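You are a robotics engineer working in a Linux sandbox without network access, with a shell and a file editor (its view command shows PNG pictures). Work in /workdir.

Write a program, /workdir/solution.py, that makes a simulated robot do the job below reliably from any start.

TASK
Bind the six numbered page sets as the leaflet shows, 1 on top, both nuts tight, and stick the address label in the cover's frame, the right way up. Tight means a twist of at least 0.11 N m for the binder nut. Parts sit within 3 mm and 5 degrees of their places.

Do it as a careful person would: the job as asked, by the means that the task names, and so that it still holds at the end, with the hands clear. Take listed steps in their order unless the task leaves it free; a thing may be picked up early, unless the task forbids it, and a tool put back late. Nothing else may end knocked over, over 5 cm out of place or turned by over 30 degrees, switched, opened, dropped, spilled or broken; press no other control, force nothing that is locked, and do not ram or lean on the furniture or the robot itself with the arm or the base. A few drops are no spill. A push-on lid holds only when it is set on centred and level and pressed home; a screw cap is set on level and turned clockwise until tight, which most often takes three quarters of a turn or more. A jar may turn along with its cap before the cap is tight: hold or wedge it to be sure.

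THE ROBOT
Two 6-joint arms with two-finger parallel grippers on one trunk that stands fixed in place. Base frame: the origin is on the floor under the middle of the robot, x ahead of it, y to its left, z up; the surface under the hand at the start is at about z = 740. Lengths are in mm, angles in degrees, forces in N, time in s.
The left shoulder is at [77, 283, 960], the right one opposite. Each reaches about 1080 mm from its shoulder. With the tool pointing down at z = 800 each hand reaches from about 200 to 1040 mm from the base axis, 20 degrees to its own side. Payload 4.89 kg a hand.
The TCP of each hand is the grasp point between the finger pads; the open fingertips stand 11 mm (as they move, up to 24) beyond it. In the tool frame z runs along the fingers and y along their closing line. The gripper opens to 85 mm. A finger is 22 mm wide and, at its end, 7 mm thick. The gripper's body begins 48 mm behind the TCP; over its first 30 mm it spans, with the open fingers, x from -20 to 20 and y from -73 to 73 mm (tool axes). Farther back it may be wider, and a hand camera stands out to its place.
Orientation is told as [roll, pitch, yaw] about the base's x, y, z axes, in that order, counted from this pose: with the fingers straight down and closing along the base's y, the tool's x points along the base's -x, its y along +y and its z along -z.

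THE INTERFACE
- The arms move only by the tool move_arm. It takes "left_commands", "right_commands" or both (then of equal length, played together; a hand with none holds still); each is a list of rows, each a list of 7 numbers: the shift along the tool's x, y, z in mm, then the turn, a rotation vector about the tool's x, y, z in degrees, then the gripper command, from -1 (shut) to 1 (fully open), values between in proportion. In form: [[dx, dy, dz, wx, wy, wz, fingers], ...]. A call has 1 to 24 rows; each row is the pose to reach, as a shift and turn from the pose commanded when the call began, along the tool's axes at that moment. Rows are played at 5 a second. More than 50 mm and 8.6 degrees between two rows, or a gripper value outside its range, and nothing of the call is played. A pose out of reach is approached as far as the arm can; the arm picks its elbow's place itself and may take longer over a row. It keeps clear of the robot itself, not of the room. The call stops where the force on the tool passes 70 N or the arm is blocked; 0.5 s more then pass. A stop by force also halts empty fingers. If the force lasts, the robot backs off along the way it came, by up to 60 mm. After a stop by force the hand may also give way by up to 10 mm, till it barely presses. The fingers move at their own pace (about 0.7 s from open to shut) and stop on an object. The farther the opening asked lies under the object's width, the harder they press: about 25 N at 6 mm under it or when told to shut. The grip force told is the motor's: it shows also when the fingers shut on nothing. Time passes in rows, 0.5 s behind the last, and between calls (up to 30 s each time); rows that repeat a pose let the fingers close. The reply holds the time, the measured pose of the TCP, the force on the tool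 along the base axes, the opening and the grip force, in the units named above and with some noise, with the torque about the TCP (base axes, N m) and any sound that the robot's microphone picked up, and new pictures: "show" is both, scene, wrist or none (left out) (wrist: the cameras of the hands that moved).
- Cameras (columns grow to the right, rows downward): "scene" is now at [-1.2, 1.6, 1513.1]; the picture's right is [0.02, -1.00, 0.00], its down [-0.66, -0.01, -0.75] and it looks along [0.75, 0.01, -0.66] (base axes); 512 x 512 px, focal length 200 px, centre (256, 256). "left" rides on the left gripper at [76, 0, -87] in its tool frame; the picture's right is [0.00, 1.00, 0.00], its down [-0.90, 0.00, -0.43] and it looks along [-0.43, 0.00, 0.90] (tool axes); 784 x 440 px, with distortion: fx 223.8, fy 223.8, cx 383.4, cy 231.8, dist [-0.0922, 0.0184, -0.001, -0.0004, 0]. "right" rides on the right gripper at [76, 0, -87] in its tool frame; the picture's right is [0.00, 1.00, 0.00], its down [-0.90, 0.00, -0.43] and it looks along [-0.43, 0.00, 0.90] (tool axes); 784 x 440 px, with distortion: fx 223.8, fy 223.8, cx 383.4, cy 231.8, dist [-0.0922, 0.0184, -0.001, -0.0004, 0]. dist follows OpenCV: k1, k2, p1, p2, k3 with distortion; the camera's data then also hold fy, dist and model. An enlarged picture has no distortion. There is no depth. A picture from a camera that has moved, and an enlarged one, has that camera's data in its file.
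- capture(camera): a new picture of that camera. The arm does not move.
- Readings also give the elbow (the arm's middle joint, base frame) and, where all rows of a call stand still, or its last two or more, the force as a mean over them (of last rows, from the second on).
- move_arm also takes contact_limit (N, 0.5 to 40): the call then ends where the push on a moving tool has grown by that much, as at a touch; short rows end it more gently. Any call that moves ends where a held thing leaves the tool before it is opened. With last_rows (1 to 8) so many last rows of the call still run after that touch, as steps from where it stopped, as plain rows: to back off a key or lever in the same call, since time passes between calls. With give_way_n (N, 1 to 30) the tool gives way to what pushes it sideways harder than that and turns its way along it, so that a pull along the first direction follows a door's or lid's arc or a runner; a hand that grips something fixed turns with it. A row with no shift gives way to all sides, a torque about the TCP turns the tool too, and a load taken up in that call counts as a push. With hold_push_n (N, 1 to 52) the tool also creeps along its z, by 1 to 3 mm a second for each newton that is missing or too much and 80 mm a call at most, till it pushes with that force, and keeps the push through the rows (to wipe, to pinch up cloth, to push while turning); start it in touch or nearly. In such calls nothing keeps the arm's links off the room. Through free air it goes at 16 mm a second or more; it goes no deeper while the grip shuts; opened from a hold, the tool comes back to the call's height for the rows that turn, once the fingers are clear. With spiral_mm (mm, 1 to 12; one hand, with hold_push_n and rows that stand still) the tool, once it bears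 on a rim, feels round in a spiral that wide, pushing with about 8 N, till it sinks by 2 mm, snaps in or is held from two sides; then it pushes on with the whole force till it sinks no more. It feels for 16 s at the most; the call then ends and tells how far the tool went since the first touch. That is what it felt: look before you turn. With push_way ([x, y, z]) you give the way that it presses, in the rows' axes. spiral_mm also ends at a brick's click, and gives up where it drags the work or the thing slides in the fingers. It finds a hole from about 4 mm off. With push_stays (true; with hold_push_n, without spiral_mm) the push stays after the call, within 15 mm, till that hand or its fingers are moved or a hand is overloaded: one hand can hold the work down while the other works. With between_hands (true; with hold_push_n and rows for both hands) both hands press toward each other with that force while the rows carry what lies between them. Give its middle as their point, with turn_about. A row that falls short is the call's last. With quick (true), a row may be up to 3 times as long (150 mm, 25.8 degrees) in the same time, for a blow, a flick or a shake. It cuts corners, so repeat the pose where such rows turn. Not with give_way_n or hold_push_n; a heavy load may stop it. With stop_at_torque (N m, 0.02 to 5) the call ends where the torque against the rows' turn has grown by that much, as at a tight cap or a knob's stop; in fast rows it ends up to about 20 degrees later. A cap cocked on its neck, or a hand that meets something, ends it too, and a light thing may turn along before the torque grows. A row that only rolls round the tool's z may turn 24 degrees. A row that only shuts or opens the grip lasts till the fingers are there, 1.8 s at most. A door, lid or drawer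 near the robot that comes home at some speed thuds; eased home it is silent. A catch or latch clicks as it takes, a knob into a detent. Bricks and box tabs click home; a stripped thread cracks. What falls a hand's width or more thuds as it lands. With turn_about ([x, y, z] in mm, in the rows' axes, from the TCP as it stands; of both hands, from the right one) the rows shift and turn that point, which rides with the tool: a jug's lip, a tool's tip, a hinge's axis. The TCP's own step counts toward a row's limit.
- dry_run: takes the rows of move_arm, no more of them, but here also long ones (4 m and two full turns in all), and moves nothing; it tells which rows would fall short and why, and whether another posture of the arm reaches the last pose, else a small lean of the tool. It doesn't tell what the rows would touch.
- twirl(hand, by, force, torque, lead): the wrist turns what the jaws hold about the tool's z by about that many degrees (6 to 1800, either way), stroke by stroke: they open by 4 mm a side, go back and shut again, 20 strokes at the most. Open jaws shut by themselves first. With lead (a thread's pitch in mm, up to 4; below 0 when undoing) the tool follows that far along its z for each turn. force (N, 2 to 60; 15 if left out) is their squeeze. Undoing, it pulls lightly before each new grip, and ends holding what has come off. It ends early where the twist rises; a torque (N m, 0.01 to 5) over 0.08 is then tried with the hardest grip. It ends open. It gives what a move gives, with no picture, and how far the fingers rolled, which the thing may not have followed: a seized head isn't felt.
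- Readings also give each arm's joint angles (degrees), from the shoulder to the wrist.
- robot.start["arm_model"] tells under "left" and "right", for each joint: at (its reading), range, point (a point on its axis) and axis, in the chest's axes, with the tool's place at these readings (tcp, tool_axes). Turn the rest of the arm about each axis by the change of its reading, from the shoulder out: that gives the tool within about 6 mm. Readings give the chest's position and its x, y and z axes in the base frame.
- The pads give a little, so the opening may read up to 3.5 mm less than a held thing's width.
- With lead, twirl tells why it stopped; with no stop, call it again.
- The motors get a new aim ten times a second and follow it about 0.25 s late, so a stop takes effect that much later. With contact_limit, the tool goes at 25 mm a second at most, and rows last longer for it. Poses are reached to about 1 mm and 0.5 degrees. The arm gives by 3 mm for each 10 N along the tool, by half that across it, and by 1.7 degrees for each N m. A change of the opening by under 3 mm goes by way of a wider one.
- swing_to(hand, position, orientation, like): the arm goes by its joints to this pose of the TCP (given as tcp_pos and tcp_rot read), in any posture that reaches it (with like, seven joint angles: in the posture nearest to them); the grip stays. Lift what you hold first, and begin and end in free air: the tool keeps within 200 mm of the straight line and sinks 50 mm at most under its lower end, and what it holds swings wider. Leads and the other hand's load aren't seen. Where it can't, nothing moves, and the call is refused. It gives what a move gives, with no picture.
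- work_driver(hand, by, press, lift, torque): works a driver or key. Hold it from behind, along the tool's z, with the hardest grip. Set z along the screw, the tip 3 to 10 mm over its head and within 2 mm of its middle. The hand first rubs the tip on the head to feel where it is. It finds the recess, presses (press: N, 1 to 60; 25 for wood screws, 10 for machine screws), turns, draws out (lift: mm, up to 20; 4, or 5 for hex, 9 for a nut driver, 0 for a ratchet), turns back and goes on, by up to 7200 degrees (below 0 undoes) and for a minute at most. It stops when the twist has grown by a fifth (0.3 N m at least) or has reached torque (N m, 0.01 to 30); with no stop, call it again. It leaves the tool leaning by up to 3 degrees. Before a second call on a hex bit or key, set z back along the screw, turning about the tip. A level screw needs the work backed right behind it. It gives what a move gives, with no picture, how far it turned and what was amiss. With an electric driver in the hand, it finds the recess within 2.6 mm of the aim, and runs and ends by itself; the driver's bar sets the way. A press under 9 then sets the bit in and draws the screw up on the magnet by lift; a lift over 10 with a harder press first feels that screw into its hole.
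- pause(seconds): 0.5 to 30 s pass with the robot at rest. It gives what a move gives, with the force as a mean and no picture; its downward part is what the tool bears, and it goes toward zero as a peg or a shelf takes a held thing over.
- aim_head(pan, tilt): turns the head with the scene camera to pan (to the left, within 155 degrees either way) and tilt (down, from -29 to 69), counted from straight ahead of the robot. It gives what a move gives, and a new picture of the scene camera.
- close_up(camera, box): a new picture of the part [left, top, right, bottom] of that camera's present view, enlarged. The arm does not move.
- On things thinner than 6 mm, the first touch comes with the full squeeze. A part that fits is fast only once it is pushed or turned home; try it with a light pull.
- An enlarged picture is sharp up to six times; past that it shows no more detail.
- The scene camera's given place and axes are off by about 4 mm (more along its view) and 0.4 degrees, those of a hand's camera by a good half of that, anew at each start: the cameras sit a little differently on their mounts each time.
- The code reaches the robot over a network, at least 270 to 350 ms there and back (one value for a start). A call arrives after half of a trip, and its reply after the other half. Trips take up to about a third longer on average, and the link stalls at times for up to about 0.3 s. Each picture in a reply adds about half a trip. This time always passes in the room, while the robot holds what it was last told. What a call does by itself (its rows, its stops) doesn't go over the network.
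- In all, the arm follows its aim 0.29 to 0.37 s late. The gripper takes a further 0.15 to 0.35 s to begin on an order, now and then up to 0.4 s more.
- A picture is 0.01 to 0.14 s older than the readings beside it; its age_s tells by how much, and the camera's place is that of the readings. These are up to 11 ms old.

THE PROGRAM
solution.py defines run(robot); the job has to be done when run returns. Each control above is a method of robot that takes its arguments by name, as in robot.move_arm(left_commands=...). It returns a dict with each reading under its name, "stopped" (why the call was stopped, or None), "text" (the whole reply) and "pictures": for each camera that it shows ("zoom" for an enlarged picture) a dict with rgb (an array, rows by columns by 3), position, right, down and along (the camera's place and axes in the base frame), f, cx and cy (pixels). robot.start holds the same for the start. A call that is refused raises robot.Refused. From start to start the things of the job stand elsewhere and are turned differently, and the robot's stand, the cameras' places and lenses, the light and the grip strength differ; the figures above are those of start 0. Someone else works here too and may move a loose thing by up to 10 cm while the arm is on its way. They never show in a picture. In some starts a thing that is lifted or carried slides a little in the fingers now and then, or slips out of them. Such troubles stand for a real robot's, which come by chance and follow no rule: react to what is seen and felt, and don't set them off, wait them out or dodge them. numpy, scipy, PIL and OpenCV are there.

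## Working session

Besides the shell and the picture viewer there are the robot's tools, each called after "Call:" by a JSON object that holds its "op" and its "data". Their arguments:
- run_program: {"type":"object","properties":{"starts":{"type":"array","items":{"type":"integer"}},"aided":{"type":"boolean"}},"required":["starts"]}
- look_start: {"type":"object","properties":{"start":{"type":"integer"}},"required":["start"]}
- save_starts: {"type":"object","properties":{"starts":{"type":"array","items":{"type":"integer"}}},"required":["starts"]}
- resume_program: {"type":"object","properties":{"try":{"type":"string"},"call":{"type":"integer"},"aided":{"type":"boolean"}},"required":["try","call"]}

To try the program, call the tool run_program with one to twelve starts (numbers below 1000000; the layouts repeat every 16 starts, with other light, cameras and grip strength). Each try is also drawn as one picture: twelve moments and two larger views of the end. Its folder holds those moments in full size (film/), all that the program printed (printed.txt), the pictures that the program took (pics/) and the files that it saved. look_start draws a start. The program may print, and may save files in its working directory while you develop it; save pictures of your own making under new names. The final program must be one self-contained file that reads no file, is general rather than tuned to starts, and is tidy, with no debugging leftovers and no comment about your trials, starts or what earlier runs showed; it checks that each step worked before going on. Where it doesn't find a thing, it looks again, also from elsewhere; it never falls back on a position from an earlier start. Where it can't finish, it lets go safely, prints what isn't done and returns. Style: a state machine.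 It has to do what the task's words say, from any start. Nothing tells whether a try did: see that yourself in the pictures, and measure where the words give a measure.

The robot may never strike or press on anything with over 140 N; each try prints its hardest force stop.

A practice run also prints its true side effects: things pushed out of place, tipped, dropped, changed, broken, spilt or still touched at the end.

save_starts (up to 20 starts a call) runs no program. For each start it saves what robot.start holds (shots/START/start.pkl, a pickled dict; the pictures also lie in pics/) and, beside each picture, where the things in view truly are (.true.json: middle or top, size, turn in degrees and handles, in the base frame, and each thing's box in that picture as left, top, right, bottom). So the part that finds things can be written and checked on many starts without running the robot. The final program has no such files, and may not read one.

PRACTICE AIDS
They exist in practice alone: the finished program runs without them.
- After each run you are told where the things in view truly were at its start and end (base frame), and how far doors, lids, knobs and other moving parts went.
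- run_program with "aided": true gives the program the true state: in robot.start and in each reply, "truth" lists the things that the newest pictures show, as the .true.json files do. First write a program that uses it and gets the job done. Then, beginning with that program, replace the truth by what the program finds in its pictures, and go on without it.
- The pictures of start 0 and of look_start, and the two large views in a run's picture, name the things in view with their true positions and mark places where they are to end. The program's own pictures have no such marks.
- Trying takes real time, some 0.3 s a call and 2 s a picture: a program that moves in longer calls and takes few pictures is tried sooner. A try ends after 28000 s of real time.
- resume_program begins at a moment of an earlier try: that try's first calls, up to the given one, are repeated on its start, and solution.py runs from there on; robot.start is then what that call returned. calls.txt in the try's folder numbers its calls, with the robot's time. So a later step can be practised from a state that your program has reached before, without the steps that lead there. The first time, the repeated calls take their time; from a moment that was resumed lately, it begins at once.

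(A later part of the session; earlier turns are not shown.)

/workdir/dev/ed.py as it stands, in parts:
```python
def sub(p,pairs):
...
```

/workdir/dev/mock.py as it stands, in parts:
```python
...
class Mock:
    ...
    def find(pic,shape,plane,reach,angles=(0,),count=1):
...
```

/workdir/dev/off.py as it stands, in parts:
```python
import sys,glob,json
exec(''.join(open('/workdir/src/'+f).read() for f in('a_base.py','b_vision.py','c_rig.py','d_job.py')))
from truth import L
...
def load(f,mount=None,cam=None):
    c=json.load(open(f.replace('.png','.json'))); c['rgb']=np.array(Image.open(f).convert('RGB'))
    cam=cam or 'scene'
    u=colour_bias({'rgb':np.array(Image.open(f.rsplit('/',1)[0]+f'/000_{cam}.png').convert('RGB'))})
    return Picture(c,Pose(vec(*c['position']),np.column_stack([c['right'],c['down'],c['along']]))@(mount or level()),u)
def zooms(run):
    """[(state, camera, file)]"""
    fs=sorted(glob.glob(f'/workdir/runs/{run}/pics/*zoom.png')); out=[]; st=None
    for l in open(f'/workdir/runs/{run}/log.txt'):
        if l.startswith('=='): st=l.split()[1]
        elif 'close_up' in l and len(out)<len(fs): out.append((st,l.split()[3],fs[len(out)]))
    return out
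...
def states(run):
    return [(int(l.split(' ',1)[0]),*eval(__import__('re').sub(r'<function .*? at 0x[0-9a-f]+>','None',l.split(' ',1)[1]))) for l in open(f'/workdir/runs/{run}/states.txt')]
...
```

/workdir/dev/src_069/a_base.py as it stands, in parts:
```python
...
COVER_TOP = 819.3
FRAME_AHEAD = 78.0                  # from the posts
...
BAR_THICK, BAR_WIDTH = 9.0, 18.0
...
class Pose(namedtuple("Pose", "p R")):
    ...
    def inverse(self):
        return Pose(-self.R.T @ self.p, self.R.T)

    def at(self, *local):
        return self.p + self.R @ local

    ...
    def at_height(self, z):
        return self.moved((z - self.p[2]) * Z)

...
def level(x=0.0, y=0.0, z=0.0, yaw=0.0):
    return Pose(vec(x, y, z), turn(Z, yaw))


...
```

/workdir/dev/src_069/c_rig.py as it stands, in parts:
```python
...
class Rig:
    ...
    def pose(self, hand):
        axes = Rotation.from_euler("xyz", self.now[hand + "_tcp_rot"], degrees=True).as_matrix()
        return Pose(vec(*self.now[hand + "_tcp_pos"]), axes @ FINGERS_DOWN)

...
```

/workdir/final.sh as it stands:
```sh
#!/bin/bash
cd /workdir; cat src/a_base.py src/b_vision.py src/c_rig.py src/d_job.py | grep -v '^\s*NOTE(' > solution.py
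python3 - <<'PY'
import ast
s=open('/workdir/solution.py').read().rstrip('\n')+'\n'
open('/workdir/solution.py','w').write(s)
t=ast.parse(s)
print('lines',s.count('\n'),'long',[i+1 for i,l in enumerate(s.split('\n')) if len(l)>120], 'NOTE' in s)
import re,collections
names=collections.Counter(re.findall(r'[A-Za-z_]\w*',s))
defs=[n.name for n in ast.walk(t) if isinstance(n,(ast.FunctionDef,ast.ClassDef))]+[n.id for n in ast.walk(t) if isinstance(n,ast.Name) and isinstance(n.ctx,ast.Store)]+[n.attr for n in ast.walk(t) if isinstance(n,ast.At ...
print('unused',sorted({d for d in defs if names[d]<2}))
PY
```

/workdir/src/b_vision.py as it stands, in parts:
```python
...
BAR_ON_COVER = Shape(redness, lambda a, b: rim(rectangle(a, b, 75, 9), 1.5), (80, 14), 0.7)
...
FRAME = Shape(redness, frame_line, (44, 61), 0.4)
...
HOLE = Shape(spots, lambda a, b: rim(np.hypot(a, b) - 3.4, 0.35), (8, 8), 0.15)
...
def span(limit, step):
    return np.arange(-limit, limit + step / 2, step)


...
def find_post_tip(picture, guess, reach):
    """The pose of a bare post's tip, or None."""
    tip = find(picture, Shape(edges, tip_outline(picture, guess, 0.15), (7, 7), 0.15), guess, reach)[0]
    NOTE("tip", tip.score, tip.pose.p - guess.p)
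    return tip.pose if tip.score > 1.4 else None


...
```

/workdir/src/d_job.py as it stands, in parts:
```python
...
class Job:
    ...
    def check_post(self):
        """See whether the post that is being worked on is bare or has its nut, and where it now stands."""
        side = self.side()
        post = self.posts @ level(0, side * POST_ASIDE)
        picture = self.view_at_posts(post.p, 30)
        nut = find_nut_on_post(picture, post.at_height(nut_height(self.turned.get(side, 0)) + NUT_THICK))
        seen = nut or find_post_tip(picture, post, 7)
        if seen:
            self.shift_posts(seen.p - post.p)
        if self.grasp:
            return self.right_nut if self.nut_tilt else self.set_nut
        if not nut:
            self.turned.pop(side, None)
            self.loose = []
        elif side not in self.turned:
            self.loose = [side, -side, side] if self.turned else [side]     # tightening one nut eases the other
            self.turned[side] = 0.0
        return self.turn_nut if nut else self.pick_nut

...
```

Call:
{"op": "run_program", "data": {"starts": [2018,2033,2030,2031], "aided": true}}

```text
start 2018: the program ran to its end; ended at 1173 s after 559 calls; force stops 0; side effects: none; picture: runs/080_start2018/film.png
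truly, at the start (base frame, mm): red page set middle [755.0, 340.0, 839.0], turned -90.0 degrees; orange page set middle [857.0, 340.0, 851.0], turned -90.0 degrees; yellow page set middle [687.0, 340.0, 831.0], turned -90.0 degrees; green page set middle [823.0, 340.0, 847.0], turned -90.0 degrees; blue page set middle [721.0, 340.0, 835.0], turned -90.0 degrees; purple page set middle [789.0, 340.0, 843.0], turned -90.0 degrees; front cover middle [891.0, 340.0, 846.0], turned -90.0 degrees; address label middle [855.0, -332.0, 815.0], turned -94.0 degrees; clamp bar middle [688.0, 8.0, 744.0], turned -98.0 degrees; binder nut middle [933.0, -111.0, 746.0], turned -97.0 degrees; binder nut middle [792.0, -148.0, 746.0], turned 69.0 degrees; post binder middle [810.0, 50.0, 818.0], turned -90.0 degrees
truly, at the end (base frame, mm): red page set middle [801.0, 49.0, 816.0], turned -89.0 degrees; orange page set middle [799.0, 50.0, 814.0], turned -89.0 degrees; yellow page set middle [801.0, 50.0, 811.0], turned -89.0 degrees; green page set middle [801.0, 50.0, 809.0], turned -89.0 degrees; blue page set middle [801.0, 49.0, 807.0], turned -89.0 degrees; purple page set middle [801.0, 49.0, 804.0], turned -89.0 degrees; front cover middle [810.0, 49.0, 818.0], turned -89.0 degrees; address label middle [855.0, -332.0, 815.0], turned -94.0 degrees; clamp bar middle [872.0, 52.0, 824.0], turned -89.0 degrees; binder nut middle [795.0, 13.0, 826.0], turned -40.0 degrees; binder nut middle [792.0, -148.0, 746.0], turned 69.0 degrees
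error clamp bar [-3.01  5.84  0.  ]
error nut [-6.86 -0.3   0.  ]
set_nut: the nut does not go over the post
set_nut: the nut sat badly in the fingers, and now lies on the cover
set_nut: the nut sat badly in the fingers, and now lies on the cover
set_nut: the nut sat badly in the fingers, and now lies on the cover
set_nut: the nut sat badly in the fingers, and now lies on the cover
set_nut: the nut sat badly in the fingers, and now lies on the cover
set_nut: the nut sat badly in the fingers, and now lies on the cover
set_nut: the nut sat badly in the fingers, and now lies on the cover
set_nut: the nut sat badly in the fingers, and now lies on the cover
set_nut: the nut sat badly in the fingers, and now lies on the cover
Not done: nut, nut, label

start 2033: the program ran to its end; ended at 615 s after 304 calls; force stops 0; side effects: none; picture: runs/080_start2033/film.png
truly, at the start (base frame, mm): red page set middle [805.0, 390.0, 839.0], turned -90.0 degrees; orange page set middle [907.0, 390.0, 851.0], turned -90.0 degrees; yellow page set middle [737.0, 390.0, 831.0], turned -90.0 degrees; green page set middle [873.0, 390.0, 847.0], turned -90.0 degrees; blue page set middle [771.0, 390.0, 835.0], turned -90.0 degrees; purple page set middle [839.0, 390.0, 843.0], turned -90.0 degrees; front cover middle [941.0, 390.0, 846.0], turned -90.0 degrees; address label middle [835.0, -320.0, 815.0], turned -69.0 degrees; binder nut middle [751.0, -171.0, 746.0], turned -49.0 degrees; binder nut middle [740.0, -16.0, 746.0], turned -126.0 degrees; post binder middle [860.0, 100.0, 818.0], turned -90.0 degrees
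truly, at the end (base frame, mm): red page set middle [847.0, 100.0, 816.0], turned -91.0 degrees; orange page set middle [847.0, 100.0, 814.0], turned -91.0 degrees; yellow page set middle [847.0, 101.0, 811.0], turned -91.0 degrees; green page set middle [847.0, 101.0, 809.0], turned -91.0 degrees; blue page set middle [847.0, 100.0, 807.0], turned -91.0 degrees; purple page set middle [847.0, 100.0, 804.0], turned -91.0 degrees; front cover middle [856.0, 100.0, 818.0], turned -91.0 degrees; address label middle [835.0, -320.0, 815.0], turned -69.0 degrees; clamp bar middle [929.0, 100.0, 824.0], turned 89.0 degrees; binder nut middle [751.0, -171.0, 746.0], turned -49.0 degrees; binder nut middle [930.0, 63.0, 835.0], turned -136.0 degrees
pick_bar: the clamp bar is not under the fingertips
error clamp bar [6.99 0.18 0.  ]
error nut [-6.9  -0.13  0.  ]
Not done: nut, tightening, label

start 2030: the program ran to its end; ended at 960 s after 545 calls; force stops 0; side effects: none; picture: runs/080_start2030/film.png
truly, at the start (base frame, mm): red page set middle [805.0, 190.0, 839.0], turned -90.0 degrees; orange page set middle [907.0, 190.0, 851.0], turned -90.0 degrees; yellow page set middle [737.0, 190.0, 831.0], turned -90.0 degrees; green page set middle [873.0, 190.0, 847.0], turned -90.0 degrees; blue page set middle [771.0, 190.0, 835.0], turned -90.0 degrees; purple page set middle [839.0, 190.0, 843.0], turned -90.0 degrees; front cover middle [941.0, 190.0, 846.0], turned -90.0 degrees; address label middle [724.0, -498.0, 815.0], turned -78.0 degrees; clamp bar middle [945.0, -340.0, 744.0], turned 67.0 degrees; binder nut middle [702.0, -345.0, 746.0], turned 89.0 degrees; binder nut middle [806.0, -264.0, 746.0], turned -93.0 degrees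; label feeder middle [771.0, -488.0, 777.0], turned -78.0 degrees; post binder middle [860.0, -100.0, 818.0], turned -90.0 degrees
truly, at the end (base frame, mm): red page set middle [850.0, -101.0, 816.0], turned -90.0 degrees; orange page set middle [849.0, -101.0, 814.0], turned -90.0 degrees; yellow page set middle [850.0, -100.0, 811.0], turned -90.0 degrees; green page set middle [849.0, -102.0, 809.0], turned -89.0 degrees; blue page set middle [850.0, -101.0, 807.0], turned -90.0 degrees; purple page set middle [850.0, -99.0, 804.0], turned -90.0 degrees; front cover middle [859.0, -100.0, 818.0], turned -91.0 degrees; address label middle [724.0, -498.0, 815.0], turned -78.0 degrees; clamp bar middle [962.0, -111.0, 749.0], turned 89.0 degrees; binder nut middle [874.0, -147.0, 826.0], turned 83.0 degrees; binder nut middle [991.0, -179.0, 746.0], turned 31.0 degrees
error clamp bar [5.89 1.42 0.  ]
error nut [ 1.34 -6.72  0.  ]
set_nut: the nut sat badly in the fingers, and now lies on the cover
set_nut: the nut sat badly in the fingers, and now lies on the cover
set_nut: the nut sat badly in the fingers, and now lies on the cover
set_nut: the nut sat badly in the fingers, and now lies on the cover
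set_nut: the nut sat badly in the fingers, and now lies on the cover
set_nut: the nut sat badly in the fingers, and now lies on the cover
set_nut: the nut sat badly in the fingers, and now lies on the cover
set_nut: the nut sat badly in the fingers, and now lies on the cover
set_nut: the nut sat badly in the fingers, and now lies on the cover
Not done: nut, nut, label

start 2031: the program ran to its end; ended at 550 s after 277 calls; force stops 0; side effects: none; picture: runs/080_start2031/film.png
truly, at the start (base frame, mm): red page set middle [755.0, 190.0, 839.0], turned -90.0 degrees; orange page set middle [857.0, 190.0, 851.0], turned -90.0 degrees; yellow page set middle [687.0, 190.0, 831.0], turned -90.0 degrees; green page set middle [823.0, 190.0, 847.0], turned -90.0 degrees; blue page set middle [721.0, 190.0, 835.0], turned -90.0 degrees; purple page set middle [789.0, 190.0, 843.0], turned -90.0 degrees; front cover middle [891.0, 190.0, 846.0], turned -90.0 degrees; address label middle [846.0, -418.0, 815.0], turned -75.0 degrees; clamp bar middle [707.0, -574.0, 744.0], turned -107.0 degrees; binder nut middle [771.0, -440.0, 746.0], turned -177.0 degrees; binder nut middle [771.0, -379.0, 746.0], turned 120.0 degrees; post binder middle [810.0, -100.0, 818.0], turned -90.0 degrees; label feeder middle [894.0, -405.0, 777.0], turned -75.0 degrees
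truly, at the end (base frame, mm): red page set middle [803.0, -99.0, 816.0], turned -90.0 degrees; orange page set middle [803.0, -99.0, 814.0], turned -90.0 degrees; yellow page set middle [803.0, -100.0, 811.0], turned -90.0 degrees; green page set middle [803.0, -99.0, 809.0], turned -90.0 degrees; blue page set middle [802.0, -99.0, 807.0], turned -90.0 degrees; purple page set middle [803.0, -99.0, 804.0], turned -90.0 degrees; front cover middle [812.0, -100.0, 818.0], turned -90.0 degrees; address label middle [846.0, -418.0, 815.0], turned -75.0 degrees; clamp bar middle [873.0, -99.0, 824.0], turned -90.0 degrees; binder nut middle [771.0, -440.0, 746.0], turned -177.0 degrees; binder nut middle [873.0, -139.0, 839.0], turned 132.0 degrees
error clamp bar [ 0.35 -6.57  0.  ]
set_bar: the clamp bar does not go over the post
error nut [-5.46 -3.92  0.  ]
set_nut: the nut does not go over the post
Not done: nut, tightening, label
```

```bash
cd /workdir; for r in 2033 2030 2018; do echo == $r; awk '/== check_bar/{p=1} p' runs/080_start$r/log.txt | grep  "# bar on\|# sunk\|SETBACK\|# tip\|# posts\|== check\|nut in hand" | cut -c1-100 | head -27; done; cd dev; python3 - <<'E'
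from off import *
fs=[]
for r in ('080_start2033','080_start2031','080_start2018'):
    z=zooms(r); fs+=[[f for f in z if f[0]=='check_bar'][-1][2],[f for f in z if f[0]=='check_post'][1 if r[-1]=='8' else 0][2]]
im=Image.new('RGB',(1176,990))
for i,f in enumerate(fs): im.paste(Image.open(f).resize((588,330)),(i%2*588,i//2*330))
im.save('/tmp/m.png')
E
```

```text
== 2033
== check_bar after call 157
   # bar on 0.111 [-0.02 11.9   0.  ] 0.0
   # tip 3.78 [ 0.13 -0.05  0.  ]
   # tip 3.395 [-0.01 -0.02  0.  ]
   # posts [ 0.12 -0.26  0.  ] 80.035
!! SETBACK pick_bar the clamp bar is not under the fingertips
== check_bar after call 189
   # bar on 0.133 [-0.13 11.9   0.  ] 1.0
   # tip 3.712 [-0.09  0.12  0.  ]
   # tip 3.205 [ 0.22 -0.05  0.  ]
   # posts [-0.04  0.14  0.  ] 79.828
   # sunk 0.582 [-0.77 -0.75 16.12]
   # sunk 17.582 [ 4.07  0.15 -0.88]
== check_bar after call 253
   # bar on 1.08 [-0.33  0.79  0.  ] 0.0
   # tip 2.401 [0.14 0.61 0.  ]
   # tip 2.749 [ 0.16 -0.85  0.  ]
   # posts [-1.21  0.74  0.  ] 78.539
== check_post after call 257
   # tip 2.468 [0.02 1.06 0.  ]
   # nut in hand 1.903 0.829 [-2.05  0.56  1.9 ]
   # sunk -1.797 [ 0.15 -0.33  4.8 ]
   # sunk 5.703 [ 3.65  1.77 -2.7 ]
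== check_post after call 299
== 2030
== check_bar after call 157
   # bar on 0.061 [ 9.24 11.86  0.  ] -1.0
   # tip 3.629 [ 0.01 -0.11  0.  ]
   # tip 3.529 [ 0.2  -0.01  0.  ]
   # posts [0.13 0.01 0.  ] 80.104
   # sunk 0.277 [ 0.35 -0.68 16.42]
   # sunk 17.277 [ 5.05 -0.48 -0.58]
== check_bar after call 196
   # bar on 1.069 [-0.09 -0.21  0.  ] 0.0
   # tip 2.735 [-0.14  0.43  0.  ]
   # tip 2.733 [ 0.42 -0.82  0.  ]
   # posts [-0.98  0.22  0.  ] 78.746
== check_post after call 199
   # tip 2.73 [-0.39  0.29  0.  ]
   # nut in hand 3.803 0.819 [-2.58 -2.51  3.8 ]
   # sunk 3.907 [ 1.32  1.02 -0.91]
   # sunk 3.907 [ 1.32  1.02 -0.91]
== check_post after call 242
   # tip 1.61 [ 5.15 -2.81  0.  ]
   # nut in hand 9.097 0.278 [-4.99  4.5   9.1 ]
!! SETBACK set_nut the nut sat badly in the fingers, and now lies on the cover
== check_post after call 282
   # tip 1.576 [-1.66 -4.92  0.  ]
   # nut in hand 8.8 0.277 [-7.92 -3.3   8.8 ]
!! SETBACK set_nut the nut sat badly in the fingers, and now lies on the cover
== check_post after call 314
   # tip 1.594 [2.98 3.44 0.  ]
== 2018
== check_bar after call 154
   # bar on 0.104 [-0.12 11.9   0.  ] 0.0
   # tip 3.097 [-0.07 -0.03  0.  ]
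   # tip 3.142 [ 0.28 -0.06  0.  ]
   # posts [ 0.1  -0.05  0.  ] 79.975
   # sunk 0.19 [ 0.59 -0.53 16.51]
   # sunk 17.072 [ 2.   -3.94 -0.37]
== check_bar after call 205
   # bar on 1.111 [-0.15 -0.79  0.  ] 0.0
   # tip 2.292 [ 0.2  -0.01  0.  ]
   # tip 1.94 [ 0.43 -0.15  0.  ]
   # posts [-0.31 -1.61  0.  ] 79.861
== check_post after call 208
   # tip 2.491 [-0.1   0.12  0.  ]
   # nut in hand -0.097 0.918 [-0.06  0.22 -0.1 ]
   # sunk -0.0 [-0.   -0.01  3.  ]
   # sunk 6.994 [ 1.28 -4.67 -3.99]
   # sunk 6.994 [ 1.28 -4.67 -3.99]
!! SETBACK set_nut the nut does not go over the post
== check_post after call 257
   # tip 0.64 [-2.53 -3.39  0.  ]
   # nut in hand 8.803 0.283 [ 0.63 -1.41  8.8 ]
!! SETBACK set_nut the nut sat badly in the fingers, and now lies on the cover
== check_post after call 274
   # tip 0.655 [-4.8  -2.53  0.  ]
   # nut in hand 8.403 0.209 [4.3  4.03 8.4 ]
!! SETBACK set_nut the nut sat badly in the fingers, and now lies on the cover
```

View /tmp/m.png

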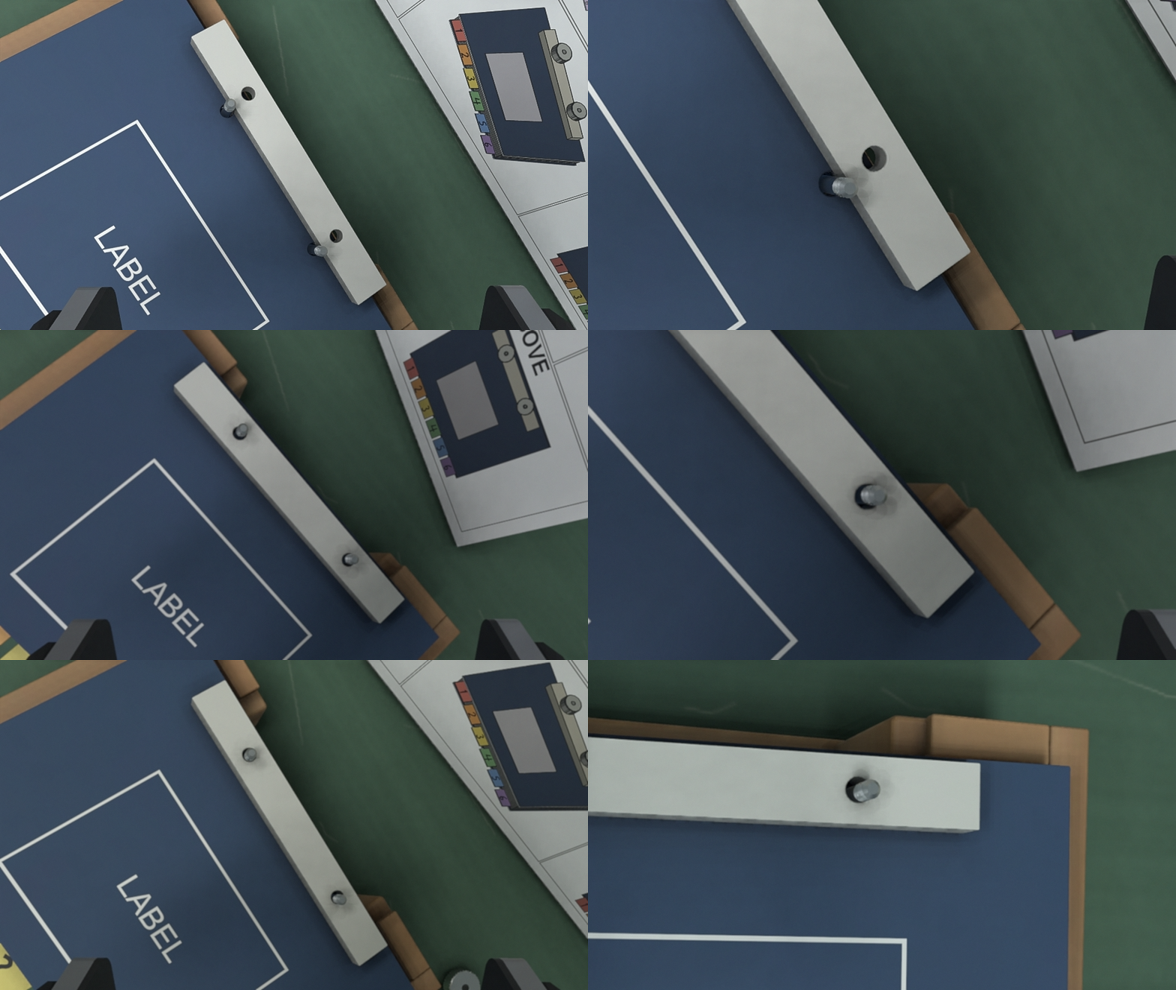

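```bash
cd /workdir/dev; python3 - <<'E'
from ed import sub
sub('d_job.py',[("seen = nut or find_post_tip(picture, post, 7)\n","seen = nut or find_post_tip(picture, post, 7) or find_post_tip(picture, post, 15)\n")])
E
cat > t68.py <<'E'
from off import *
def NOTE(*a): pass
# frame as an independent reference, in the pictures of the cover and of the bar
for run in [r.split('/')[-1] for r in sorted(glob.glob('/workdir/runs/079*')+glob.glob('/workdir/runs/080*'))]:
    S=states(run); d,r=[(s[2],s[3]) for s in S if s[1]=='check_bar'][-1]
    z=[z for z in zooms(run) if z[0]=='check_bar'][-1]
    p=load(z[2],r['mount'][z[1]],z[1]); top=level(*d['posts'].p[:2],COVER_TOP+BAR_THICK,d['posts'].yaw+90)
    h=find(p,BAR_ON_COVER,top,12,span(4,1))[0]
    g=(d['posts']@level(-FRAME_AHEAD)).at_height(COVER_TOP); f=find(p,FRAME,g,16,span(4,1))[0]
    holes=[find(p,HOLE,h.pose@level(s*40),2)[0].score for s in(-1,1)]
    print(run,round(h.score,2),round(f.score,2),f.pose.inverse().at(*h.pose.p),np.round(holes,2))
S=states('080_start2018'); d,r=[(s[2],s[3]) for s in S if s[1]=='check_post'][1]; z=[z for z in zooms('080_start2018') if z[0]=='check_post'][1]
p=load(z[2],r['mount'][z[1]],z[1]); post=d['posts']@level(0,-40); print(find_post_tip(p,post,15).p,post.p)
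E
timeout 200 python3 t68.py
```

```text
079_start1009 1.11 0.66 [76.41 -0.99  9.  ] [0.43 0.43]
079_start2018 0.21 0.5 [ 88.87 -11.44   9.  ] [0.15 0.04]
079_start2019 1.15 0.64 [76.69 -0.49  9.  ] [0.52 0.52]
079_start2020 1.2 0.63 [76.21 -1.51  9.  ] [0.43 0.48]
079_start2021 1.13 0.66 [77.02  0.65  9.  ] [0.44 0.48]
079_start2026 1.09 0.56 [78.02  1.23  9.  ] [0.53 0.58]
079_start2027 1.1 0.62 [76.6 -0.1  9. ] [0.45 0.48]
079_start2033 1.12 0.62 [78.09 -0.07  9.  ] [0.52 0.46]
080_start2018 1.11 0.66 [77.8   1.43  9.  ] [0.48 0.48]
080_start2030 1.09 0.52 [88.21  0.93  9.  ] [0.8  0.82]
080_start2031 1.14 0.6 [76.31  0.43  9.  ] [0.49 0.5 ]
080_start2033 1.08 0.54 [88.61  1.37  9.  ] [0.82 0.84]
  # tip 2.949244737625122 [8.56 0.89 0.  ]
[870.15   9.82 834.3 ] [861.59   8.93 834.3 ]
```

```bash
cd /workdir && ./final.sh && cp solution.py dev/final_081.py && wc -l solution.py && python -c "import ast;ast.parse(open('solution.py').read())"
```

```text
lines 1792 long [] False
unused ['__matmul__']
1792 solution.py
```

Call:
{"op": "run_program", "data": {"starts": [290,291,292,293,294,295,296,297,298,299,300,301]}}

```text
start 290: the program ran to its end; ended at 1276 s after 621 calls; force stops 0; side effects: none; picture: runs/081_start290/film.png
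truly, at the start (base frame, mm): red page set middle [755.0, 340.0, 839.0], turned -90.0 degrees; orange page set middle [857.0, 340.0, 851.0], turned -90.0 degrees; yellow page set middle [687.0, 340.0, 831.0], turned -90.0 degrees; green page set middle [823.0, 340.0, 847.0], turned -90.0 degrees; blue page set middle [721.0, 340.0, 835.0], turned -90.0 degrees; purple page set middle [789.0, 340.0, 843.0], turned -90.0 degrees; front cover middle [891.0, 340.0, 846.0], turned -90.0 degrees; address label middle [856.0, -332.0, 815.0], turned -94.0 degrees; clamp bar middle [688.0, 8.0, 744.0], turned -98.0 degrees; binder nut middle [933.0, -110.0, 746.0], turned -97.0 degrees; binder nut middle [792.0, -148.0, 746.0], turned 69.0 degrees
truly, at the end (base frame, mm): red page set middle [801.0, 51.0, 816.0], turned -90.0 degrees; orange page set middle [803.0, 50.0, 814.0], turned -90.0 degrees; yellow page set middle [802.0, 51.0, 811.0], turned -90.0 degrees; green page set middle [802.0, 51.0, 809.0], turned -90.0 degrees; blue page set middle [803.0, 51.0, 807.0], turned -90.0 degrees; purple page set middle [802.0, 51.0, 804.0], turned -90.0 degrees; front cover middle [811.0, 51.0, 818.0], turned -90.0 degrees; address label middle [795.0, 50.0, 819.0], turned -90.0 degrees; clamp bar middle [874.0, 50.0, 824.0], turned -90.0 degrees; binder nut middle [873.0, 90.0, 834.0], turned 151.0 degrees; binder nut middle [873.0, 10.0, 834.0], turned -1.0 degrees
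The binder is bound and labelled.

start 291: the program ran to its end; ended at 1379 s after 709 calls; force stops 0; side effects: none; picture: runs/081_start291/film.png
truly, at the start (base frame, mm): red page set middle [755.0, 290.0, 839.0], turned -90.0 degrees; orange page set middle [857.0, 290.0, 851.0], turned -90.0 degrees; yellow page set middle [687.0, 290.0, 831.0], turned -90.0 degrees; green page set middle [823.0, 290.0, 847.0], turned -90.0 degrees; blue page set middle [721.0, 290.0, 835.0], turned -90.0 degrees; purple page set middle [789.0, 290.0, 843.0], turned -90.0 degrees; front cover middle [891.0, 290.0, 846.0], turned -90.0 degrees; address label middle [869.0, -389.0, 815.0], turned -84.0 degrees; clamp bar middle [921.0, -261.0, 744.0], turned -22.0 degrees; binder nut middle [721.0, -178.0, 746.0], turned 172.0 degrees; binder nut middle [788.0, -243.0, 746.0], turned 129.0 degrees; post binder middle [810.0, 0.0, 818.0], turned -90.0 degrees
truly, at the end (base frame, mm): red page set middle [801.0, -1.0, 816.0], turned -91.0 degrees; orange page set middle [801.0, 1.0, 814.0], turned -91.0 degrees; yellow page set middle [801.0, 0.0, 811.0], turned -91.0 degrees; green page set middle [801.0, 1.0, 809.0], turned -91.0 degrees; blue page set middle [800.0, 1.0, 807.0], turned -91.0 degrees; purple page set middle [800.0, -1.0, 804.0], turned -91.0 degrees; front cover middle [809.0, 1.0, 818.0], turned -91.0 degrees; address label middle [793.0, 2.0, 819.0], turned -92.0 degrees; clamp bar middle [872.0, -1.0, 824.0], turned 90.0 degrees; binder nut middle [871.0, -41.0, 834.0], turned 105.0 degrees; binder nut middle [872.0, 39.0, 834.0], turned 66.0 degrees
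The binder is bound and labelled.

start 292: the program ran to its end; ended at 1285 s after 664 calls; force stops 0; side effects: none; picture: runs/081_start292/film.png
truly, at the start (base frame, mm): red page set middle [755.0, 290.0, 839.0], turned -90.0 degrees; orange page set middle [857.0, 290.0, 851.0], turned -90.0 degrees; yellow page set middle [687.0, 290.0, 831.0], turned -90.0 degrees; green page set middle [823.0, 290.0, 847.0], turned -90.0 degrees; blue page set middle [721.0, 290.0, 835.0], turned -90.0 degrees; purple page set middle [789.0, 290.0, 843.0], turned -90.0 degrees; front cover middle [891.0, 290.0, 846.0], turned -90.0 degrees; address label middle [872.0, -301.0, 815.0], turned -59.0 degrees; clamp bar middle [772.0, -366.0, 744.0], turned -105.0 degrees; binder nut middle [679.0, -270.0, 746.0], turned 58.0 degrees; binder nut middle [678.0, -109.0, 746.0], turned 84.0 degrees; post binder middle [810.0, 0.0, 818.0], turned -90.0 degrees
truly, at the end (base frame, mm): red page set middle [802.0, -1.0, 816.0], turned -91.0 degrees; orange page set middle [802.0, 1.0, 814.0], turned -91.0 degrees; yellow page set middle [802.0, 1.0, 811.0], turned -91.0 degrees; green page set middle [802.0, 1.0, 809.0], turned -91.0 degrees; blue page set middle [802.0, 0.0, 807.0], turned -91.0 degrees; purple page set middle [800.0, 0.0, 804.0], turned -91.0 degrees; front cover middle [811.0, -1.0, 818.0], turned -91.0 degrees; address label middle [796.0, -1.0, 819.0], turned -91.0 degrees; clamp bar middle [873.0, -2.0, 824.0], turned -91.0 degrees; binder nut middle [873.0, 39.0, 834.0], turned -13.0 degrees; binder nut middle [872.0, -41.0, 834.0], turned -2.0 degrees
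The binder is bound and labelled.

start 293: the program ran to its end; ended at 1267 s after 624 calls; force stops 0; side effects: none; picture: runs/081_start293/film.png
truly, at the start (base frame, mm): red page set middle [755.0, 290.0, 839.0], turned -90.0 degrees; orange page set middle [857.0, 290.0, 851.0], turned -90.0 degrees; yellow page set middle [687.0, 290.0, 831.0], turned -90.0 degrees; green page set middle [823.0, 290.0, 847.0], turned -90.0 degrees; blue page set middle [721.0, 290.0, 835.0], turned -90.0 degrees; purple page set middle [789.0, 290.0, 843.0], turned -90.0 degrees; front cover middle [891.0, 290.0, 846.0], turned -90.0 degrees; address label middle [889.0, -350.0, 815.0], turned -112.0 degrees; clamp bar middle [840.0, -222.0, 744.0], turned -5.0 degrees; binder nut middle [714.0, -103.0, 746.0], turned -109.0 degrees; binder nut middle [653.0, -236.0, 746.0], turned 125.0 degrees; post binder middle [810.0, 0.0, 818.0], turned -90.0 degrees
truly, at the end (base frame, mm): red page set middle [802.0, 0.0, 816.0], turned -90.0 degrees; orange page set middle [802.0, 0.0, 814.0], turned -90.0 degrees; yellow page set middle [802.0, 1.0, 811.0], turned -91.0 degrees; green page set middle [802.0, 0.0, 809.0], turned -90.0 degrees; blue page set middle [802.0, 0.0, 807.0], turned -90.0 degrees; purple page set middle [802.0, 0.0, 804.0], turned -90.0 degrees; front cover middle [811.0, 0.0, 818.0], turned -90.0 degrees; address label middle [795.0, 1.0, 819.0], turned -89.0 degrees; clamp bar middle [872.0, -1.0, 824.0], turned 90.0 degrees; binder nut middle [873.0, -40.0, 834.0], turned -172.0 degrees; binder nut middle [873.0, 40.0, 834.0], turned 68.0 degrees
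pick_sheet: stopped in row 7 (left hand): the held thing left the tool; the commanded pose is now the measured one
The part has slipped out of the fingers.
The binder is bound and labelled.

start 294: the program ran to its end; ended at 1393 s after 694 calls; force stops 0; side effects: none; picture: runs/081_start294/film.png
truly, at the start (base frame, mm): red page set middle [755.0, 340.0, 839.0], turned -90.0 degrees; orange page set middle [857.0, 340.0, 851.0], turned -90.0 degrees; yellow page set middle [687.0, 340.0, 831.0], turned -90.0 degrees; green page set middle [823.0, 340.0, 847.0], turned -90.0 degrees; blue page set middle [721.0, 340.0, 835.0], turned -90.0 degrees; purple page set middle [789.0, 340.0, 843.0], turned -90.0 degrees; front cover middle [891.0, 340.0, 846.0], turned -90.0 degrees; address label middle [810.0, -345.0, 815.0], turned -94.0 degrees; clamp bar middle [864.0, -174.0, 744.0], turned 7.0 degrees; binder nut middle [826.0, -108.0, 746.0], turned -107.0 degrees; binder nut middle [849.0, -242.0, 746.0], turned -44.0 degrees; post binder middle [810.0, 50.0, 818.0], turned -90.0 degrees
truly, at the end (base frame, mm): red page set middle [801.0, 50.0, 816.0], turned -91.0 degrees; orange page set middle [801.0, 49.0, 814.0], turned -91.0 degrees; yellow page set middle [801.0, 49.0, 811.0], turned -91.0 degrees; green page set middle [801.0, 50.0, 809.0], turned -91.0 degrees; blue page set middle [801.0, 50.0, 807.0], turned -91.0 degrees; purple page set middle [800.0, 50.0, 804.0], turned -91.0 degrees; front cover middle [810.0, 49.0, 818.0], turned -91.0 degrees; address label middle [793.0, 49.0, 819.0], turned -91.0 degrees; clamp bar middle [872.0, 48.0, 824.0], turned -91.0 degrees; binder nut middle [873.0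, 89.0, 834.0], turned 127.0 degrees; binder nut middle [872.0, 9.0, 834.0], turned -48.0 degrees
The binder is bound and labelled.

start 295: the program ran to its end; ended at 1361 s after 695 calls; force stops 0; side effects: none; picture: runs/081_start295/film.png
truly, at the start (base frame, mm): red page set middle [755.0, 340.0, 839.0], turned -90.0 degrees; orange page set middle [857.0, 340.0, 851.0], turned -90.0 degrees; yellow page set middle [687.0, 340.0, 831.0], turned -90.0 degrees; green page set middle [823.0, 340.0, 847.0], turned -90.0 degrees; blue page set middle [721.0, 340.0, 835.0], turned -90.0 degrees; purple page set middle [789.0, 340.0, 843.0], turned -90.0 degrees; front cover middle [891.0, 340.0, 846.0], turned -90.0 degrees; address label middle [771.0, -290.0, 815.0], turned -98.0 degrees; clamp bar middle [705.0, 33.0, 744.0], turned 58.0 degrees; binder nut middle [778.0, -123.0, 746.0], turned 94.0 degrees; binder nut middle [726.0, -78.0, 746.0], turned -35.0 degrees; post binder middle [810.0, 50.0, 818.0], turned -90.0 degrees
truly, at the end (base frame, mm): red page set middle [802.0, 50.0, 816.0], turned -90.0 degrees; orange page set middle [803.0, 50.0, 814.0], turned -90.0 degrees; yellow page set middle [803.0, 50.0, 811.0], turned -90.0 degrees; green page set middle [803.0, 49.0, 809.0], turned -90.0 degrees; blue page set middle [803.0, 50.0, 807.0], turned -90.0 degrees; purple page set middle [803.0, 48.0, 804.0], turned -90.0 degrees; front cover middle [811.0, 49.0, 818.0], turned -90.0 degrees; address label middle [796.0, 47.0, 819.0], turned -90.0 degrees; clamp bar middle [873.0, 49.0, 824.0], turned 90.0 degrees; binder nut middle [873.0, 89.0, 834.0], turned 52.0 degrees; binder nut middle [873.0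, 9.0, 834.0], turned -165.0 degrees
set_nut: the nut sat badly in the fingers, and now lies on the cover
The binder is bound and labelled.

start 296: the program ran to its end; ended at 1588 s after 786 calls; force stops 0; side effects: none; picture: runs/081_start296/film.png
truly, at the start (base frame, mm): red page set middle [755.0, 340.0, 839.0], turned -90.0 degrees; orange page set middle [857.0, 340.0, 851.0], turned -90.0 degrees; yellow page set middle [687.0, 340.0, 831.0], turned -90.0 degrees; green page set middle [823.0, 340.0, 847.0], turned -90.0 degrees; blue page set middle [721.0, 340.0, 835.0], turned -90.0 degrees; purple page set middle [789.0, 340.0, 843.0], turned -90.0 degrees; front cover middle [891.0, 340.0, 846.0], turned -90.0 degrees; address label middle [851.0, -256.0, 815.0], turned -104.0 degrees; clamp bar middle [682.0, -250.0, 744.0], turned -51.0 degrees; binder nut middle [889.0, -137.0, 746.0], turned -102.0 degrees; binder nut middle [722.0, -109.0, 746.0], turned 57.0 degrees; post binder middle [810.0, 50.0, 818.0], turned -90.0 degrees; label feeder middle [899.0, -268.0, 777.0], turned -104.0 degrees
truly, at the end (base frame, mm): red page set middle [803.0, 51.0, 816.0], turned -90.0 degrees; orange page set middle [803.0, 51.0, 814.0], turned -90.0 degrees; yellow page set middle [803.0, 51.0, 811.0], turned -90.0 degrees; green page set middle [803.0, 51.0, 809.0], turned -90.0 degrees; blue page set middle [803.0, 52.0, 807.0], turned -90.0 degrees; purple page set middle [803.0, 52.0, 804.0], turned -90.0 degrees; front cover middle [812.0, 51.0, 818.0], turned -90.0 degrees; address label middle [796.0, 51.0, 819.0], turned -89.0 degrees; clamp bar middle [873.0, 51.0, 824.0], turned 91.0 degrees; binder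 nut middle [874.0, 91.0, 834.0], turned 7.0 degrees; binder nut middle [874.0, 11.0, 834.0], turned -28.0 degrees
set_nut: stopped in row 10 (right hand): the held thing left the tool; the commanded pose is now the measured one
The part has slipped out of the fingers.
pick_nut: the nut is not between the fingers
The binder is bound and labelled.

start 297: the program ran to its end; ended at 1285 s after 665 calls; force stops 0; side effects: none; picture: runs/081_start297/film.png
truly, at the start (base frame, mm): red page set middle [755.0, 290.0, 839.0], turned -90.0 degrees; orange page set middle [857.0, 290.0, 851.0], turned -90.0 degrees; yellow page set middle [687.0, 290.0, 831.0], turned -90.0 degrees; green page set middle [823.0, 290.0, 847.0], turned -90.0 degrees; blue page set middle [721.0, 290.0, 835.0], turned -90.0 degrees; purple page set middle [789.0, 290.0, 843.0], turned -90.0 degrees; front cover middle [891.0, 290.0, 846.0], turned -90.0 degrees; address label middle [874.0, -375.0, 815.0], turned -105.0 degrees; clamp bar middle [712.0, -232.0, 744.0], turned 72.0 degrees; binder nut middle [816.0, -231.0, 746.0], turned -80.0 degrees; binder nut middle [752.0, -390.0, 746.0], turned -8.0 degrees; post binder middle [810.0, 0.0, 818.0], turned -90.0 degrees
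truly, at the end (base frame, mm): red page set middle [802.0, 0.0, 816.0], turned -90.0 degrees; orange page set middle [802.0, -1.0, 814.0], turned -90.0 degrees; yellow page set middle [802.0, 0.0, 811.0], turned -90.0 degrees; green page set middle [802.0, 0.0, 809.0], turned -90.0 degrees; blue page set middle [802.0, 0.0, 807.0], turned -91.0 degrees; purple page set middle [802.0, 0.0, 804.0], turned -90.0 degrees; front cover middle [811.0, 0.0, 818.0], turned -90.0 degrees; address label middle [794.0, 0.0, 819.0], turned -90.0 degrees; clamp bar middle [872.0, -1.0, 824.0], turned 89.0 degrees; binder nut middle [873.0, 39.0, 834.0], turned -143.0 degrees; binder nut middle [872.0, -41.0, 834.0], turned -62.0 degrees
pick_bar: the clamp bar is not between the fingers
The binder is bound and labelled.

start 298: the program ran to its end; ended at 1290 s after 665 calls; force stops 0; side effects: none; picture: runs/081_start298/film.png
truly, at the start (base frame, mm): red page set middle [755.0, 90.0, 839.0], turned -90.0 degrees; orange page set middle [857.0, 90.0, 851.0], turned -90.0 degrees; yellow page set middle [687.0, 90.0, 831.0], turned -90.0 degrees; green page set middle [823.0, 90.0, 847.0], turned -90.0 degrees; blue page set middle [721.0, 90.0, 835.0], turned -90.0 degrees; purple page set middle [789.0, 90.0, 843.0], turned -90.0 degrees; front cover middle [891.0, 90.0, 846.0], turned -90.0 degrees; address label middle [743.0, -595.0, 815.0], turned -75.0 degrees; clamp bar middle [931.0, -78.0, 744.0], turned 104.0 degrees; binder nut middle [843.0, -450.0, 746.0], turned -95.0 degrees; binder nut middle [765.0, -377.0, 746.0], turned 75.0 degrees; post binder middle [810.0, -200.0, 818.0], turned -90.0 degrees; label feeder middle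 [790.0, -582.0, 777.0], turned -75.0 degrees
truly, at the end (base frame, mm): red page set middle [803.0, -200.0, 816.0], turned -90.0 degrees; orange page set middle [803.0, -200.0, 814.0], turned -90.0 degrees; yellow page set middle [803.0, -199.0, 811.0], turned -90.0 degrees; green page set middle [803.0, -199.0, 809.0], turned -90.0 degrees; blue page set middle [803.0, -199.0, 807.0], turned -90.0 degrees; purple page set middle [803.0, -200.0, 804.0], turned -90.0 degrees; front cover middle [812.0, -200.0, 818.0], turned -90.0 degrees; address label middle [796.0, -200.0, 819.0], turned -90.0 degrees; clamp bar middle [873.0, -199.0, 824.0], turned 90.0 degrees; binder nut middle [873.0, -160.0, 834.0], turned -164.0 degrees; binder nut middle [873.0, -240.0, 834.0], turned -24.0 degrees
The binder is bound and labelled.

start 299: the program ran to its end; ended at 1225 s after 622 calls; force stops 0; side effects: none; picture: runs/081_start299/film.png
truly, at the start (base frame, mm): red page set middle [805.0, 240.0, 839.0], turned -90.0 degrees; orange page set middle [907.0, 240.0, 851.0], turned -90.0 degrees; yellow page set middle [737.0, 240.0, 831.0], turned -90.0 degrees; green page set middle [873.0, 240.0, 847.0], turned -90.0 degrees; blue page set middle [771.0, 240.0, 835.0], turned -90.0 degrees; purple page set middle [839.0, 240.0, 843.0], turned -90.0 degrees; front cover middle [941.0, 240.0, 846.0], turned -90.0 degrees; address label middle [751.0, -423.0, 815.0], turned -68.0 degrees; clamp bar middle [940.0, -258.0, 744.0], turned -20.0 degrees; binder nut middle [722.0, -148.0, 746.0], turned -34.0 degrees; binder nut middle [788.0, -271.0, 746.0], turned 89.0 degrees
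truly, at the end (base frame, mm): red page set middle [851.0, -50.0, 816.0], turned -91.0 degrees; orange page set middle [851.0, -49.0, 814.0], turned -91.0 degrees; yellow page set middle [851.0, -49.0, 811.0], turned -91.0 degrees; green page set middle [850.0, -49.0, 809.0], turned -91.0 degrees; blue page set middle [850.0, -49.0, 807.0], turned -91.0 degrees; purple page set middle [849.0, -49.0, 804.0], turned -91.0 degrees; front cover middle [858.0, -50.0, 818.0], turned -91.0 degrees; address label middle [841.0, -50.0, 819.0], turned -92.0 degrees; clamp bar middle [922.0, -52.0, 824.0], turned 89.0 degrees; binder nut middle [920.0, -91.0, 834.0], turned -120.0 degrees; binder nut middle [922.0, -11.0, 834.0], turned 24.0 degrees
The binder is bound and labelled.

start 300: the program ran to its end; ended at 1349 s after 680 calls; force stops 0; side effects: none; picture: runs/081_start300/film.png
truly, at the start (base frame, mm): red page set middle [755.0, 340.0, 839.0], turned -90.0 degrees; orange page set middle [857.0, 340.0, 851.0], turned -90.0 degrees; yellow page set middle [687.0, 340.0, 831.0], turned -90.0 degrees; green page set middle [823.0, 340.0, 847.0], turned -90.0 degrees; blue page set middle [721.0, 340.0, 835.0], turned -90.0 degrees; purple page set middle [789.0, 340.0, 843.0], turned -90.0 degrees; front cover middle [891.0, 340.0, 846.0], turned -90.0 degrees; address label middle [876.0, -252.0, 815.0], turned -89.0 degrees; clamp bar middle [752.0, -114.0, 744.0], turned 1.0 degrees; binder nut middle [832.0, -223.0, 746.0], turned 29.0 degrees; binder nut middle [716.0, -287.0, 746.0], turned 124.0 degrees; post binder middle [810.0, 50.0, 818.0], turned -90.0 degrees
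truly, at the end (base frame, mm): red page set middle [801.0, 51.0, 816.0], turned -91.0 degrees; orange page set middle [800.0, 51.0, 814.0], turned -91.0 degrees; yellow page set middle [800.0, 51.0, 811.0], turned -91.0 degrees; green page set middle [800.0, 51.0, 809.0], turned -91.0 degrees; blue page set middle [800.0, 51.0, 807.0], turned -91.0 degrees; purple page set middle [801.0, 50.0, 804.0], turned -91.0 degrees; front cover middle [810.0, 50.0, 818.0], turned -91.0 degrees; address label middle [793.0, 51.0, 819.0], turned -91.0 degrees; clamp bar middle [871.0, 50.0, 824.0], turned 89.0 degrees; binder nut middle [871.0, 9.0, 834.0], turned -27.0 degrees; binder nut middle [872.0, 89.0, 834.0], turned 56.0 degrees
The binder is bound and labelled.

start 301: the program ran to its end; ended at 1249 s after 655 calls; force stops 0; side effects: none; picture: runs/081_start301/film.png
truly, at the start (base frame, mm): red page set middle [755.0, 290.0, 839.0], turned -90.0 degrees; orange page set middle [857.0, 290.0, 851.0], turned -90.0 degrees; yellow page set middle [687.0, 290.0, 831.0], turned -90.0 degrees; green page set middle [823.0, 290.0, 847.0], turned -90.0 degrees; blue page set middle [721.0, 290.0, 835.0], turned -90.0 degrees; purple page set middle [789.0, 290.0, 843.0], turned -90.0 degrees; front cover middle [891.0, 290.0, 846.0], turned -90.0 degrees; address label middle [786.0, -387.0, 815.0], turned -98.0 degrees; clamp bar middle [656.0, -106.0, 744.0], turned -123.0 degrees; binder nut middle [846.0, -174.0, 746.0], turned -74.0 degrees; binder nut middle [850.0, -261.0, 746.0], turned -40.0 degrees; post binder middle [810.0, 0.0, 818.0], turned -90.0 degrees
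truly, at the end (base frame, mm): red page set middle [802.0, 1.0, 816.0], turned -91.0 degrees; orange page set middle [802.0, 1.0, 814.0], turned -91.0 degrees; yellow page set middle [801.0, 1.0, 811.0], turned -91.0 degrees; green page set middle [801.0, 0.0, 809.0], turned -91.0 degrees; blue page set middle [801.0, 1.0, 807.0], turned -91.0 degrees; purple page set middle [801.0, 1.0, 804.0], turned -91.0 degrees; front cover middle [810.0, 0.0, 818.0], turned -91.0 degrees; address label middle [795.0, 0.0, 819.0], turned -91.0 degrees; clamp bar middle [871.0, 0.0, 824.0], turned -91.0 degrees; binder nut middle [873.0, 39.0, 834.0], turned -176.0 degrees; binder nut middle [871.0, -41.0, 834.0], turned -112.0 degrees
pick_sheet: stopped in row 8 (left hand): the held thing left the tool; the commanded pose is now the measured one
The part has slipped out of the fingers.
The binder is bound and labelled.
```

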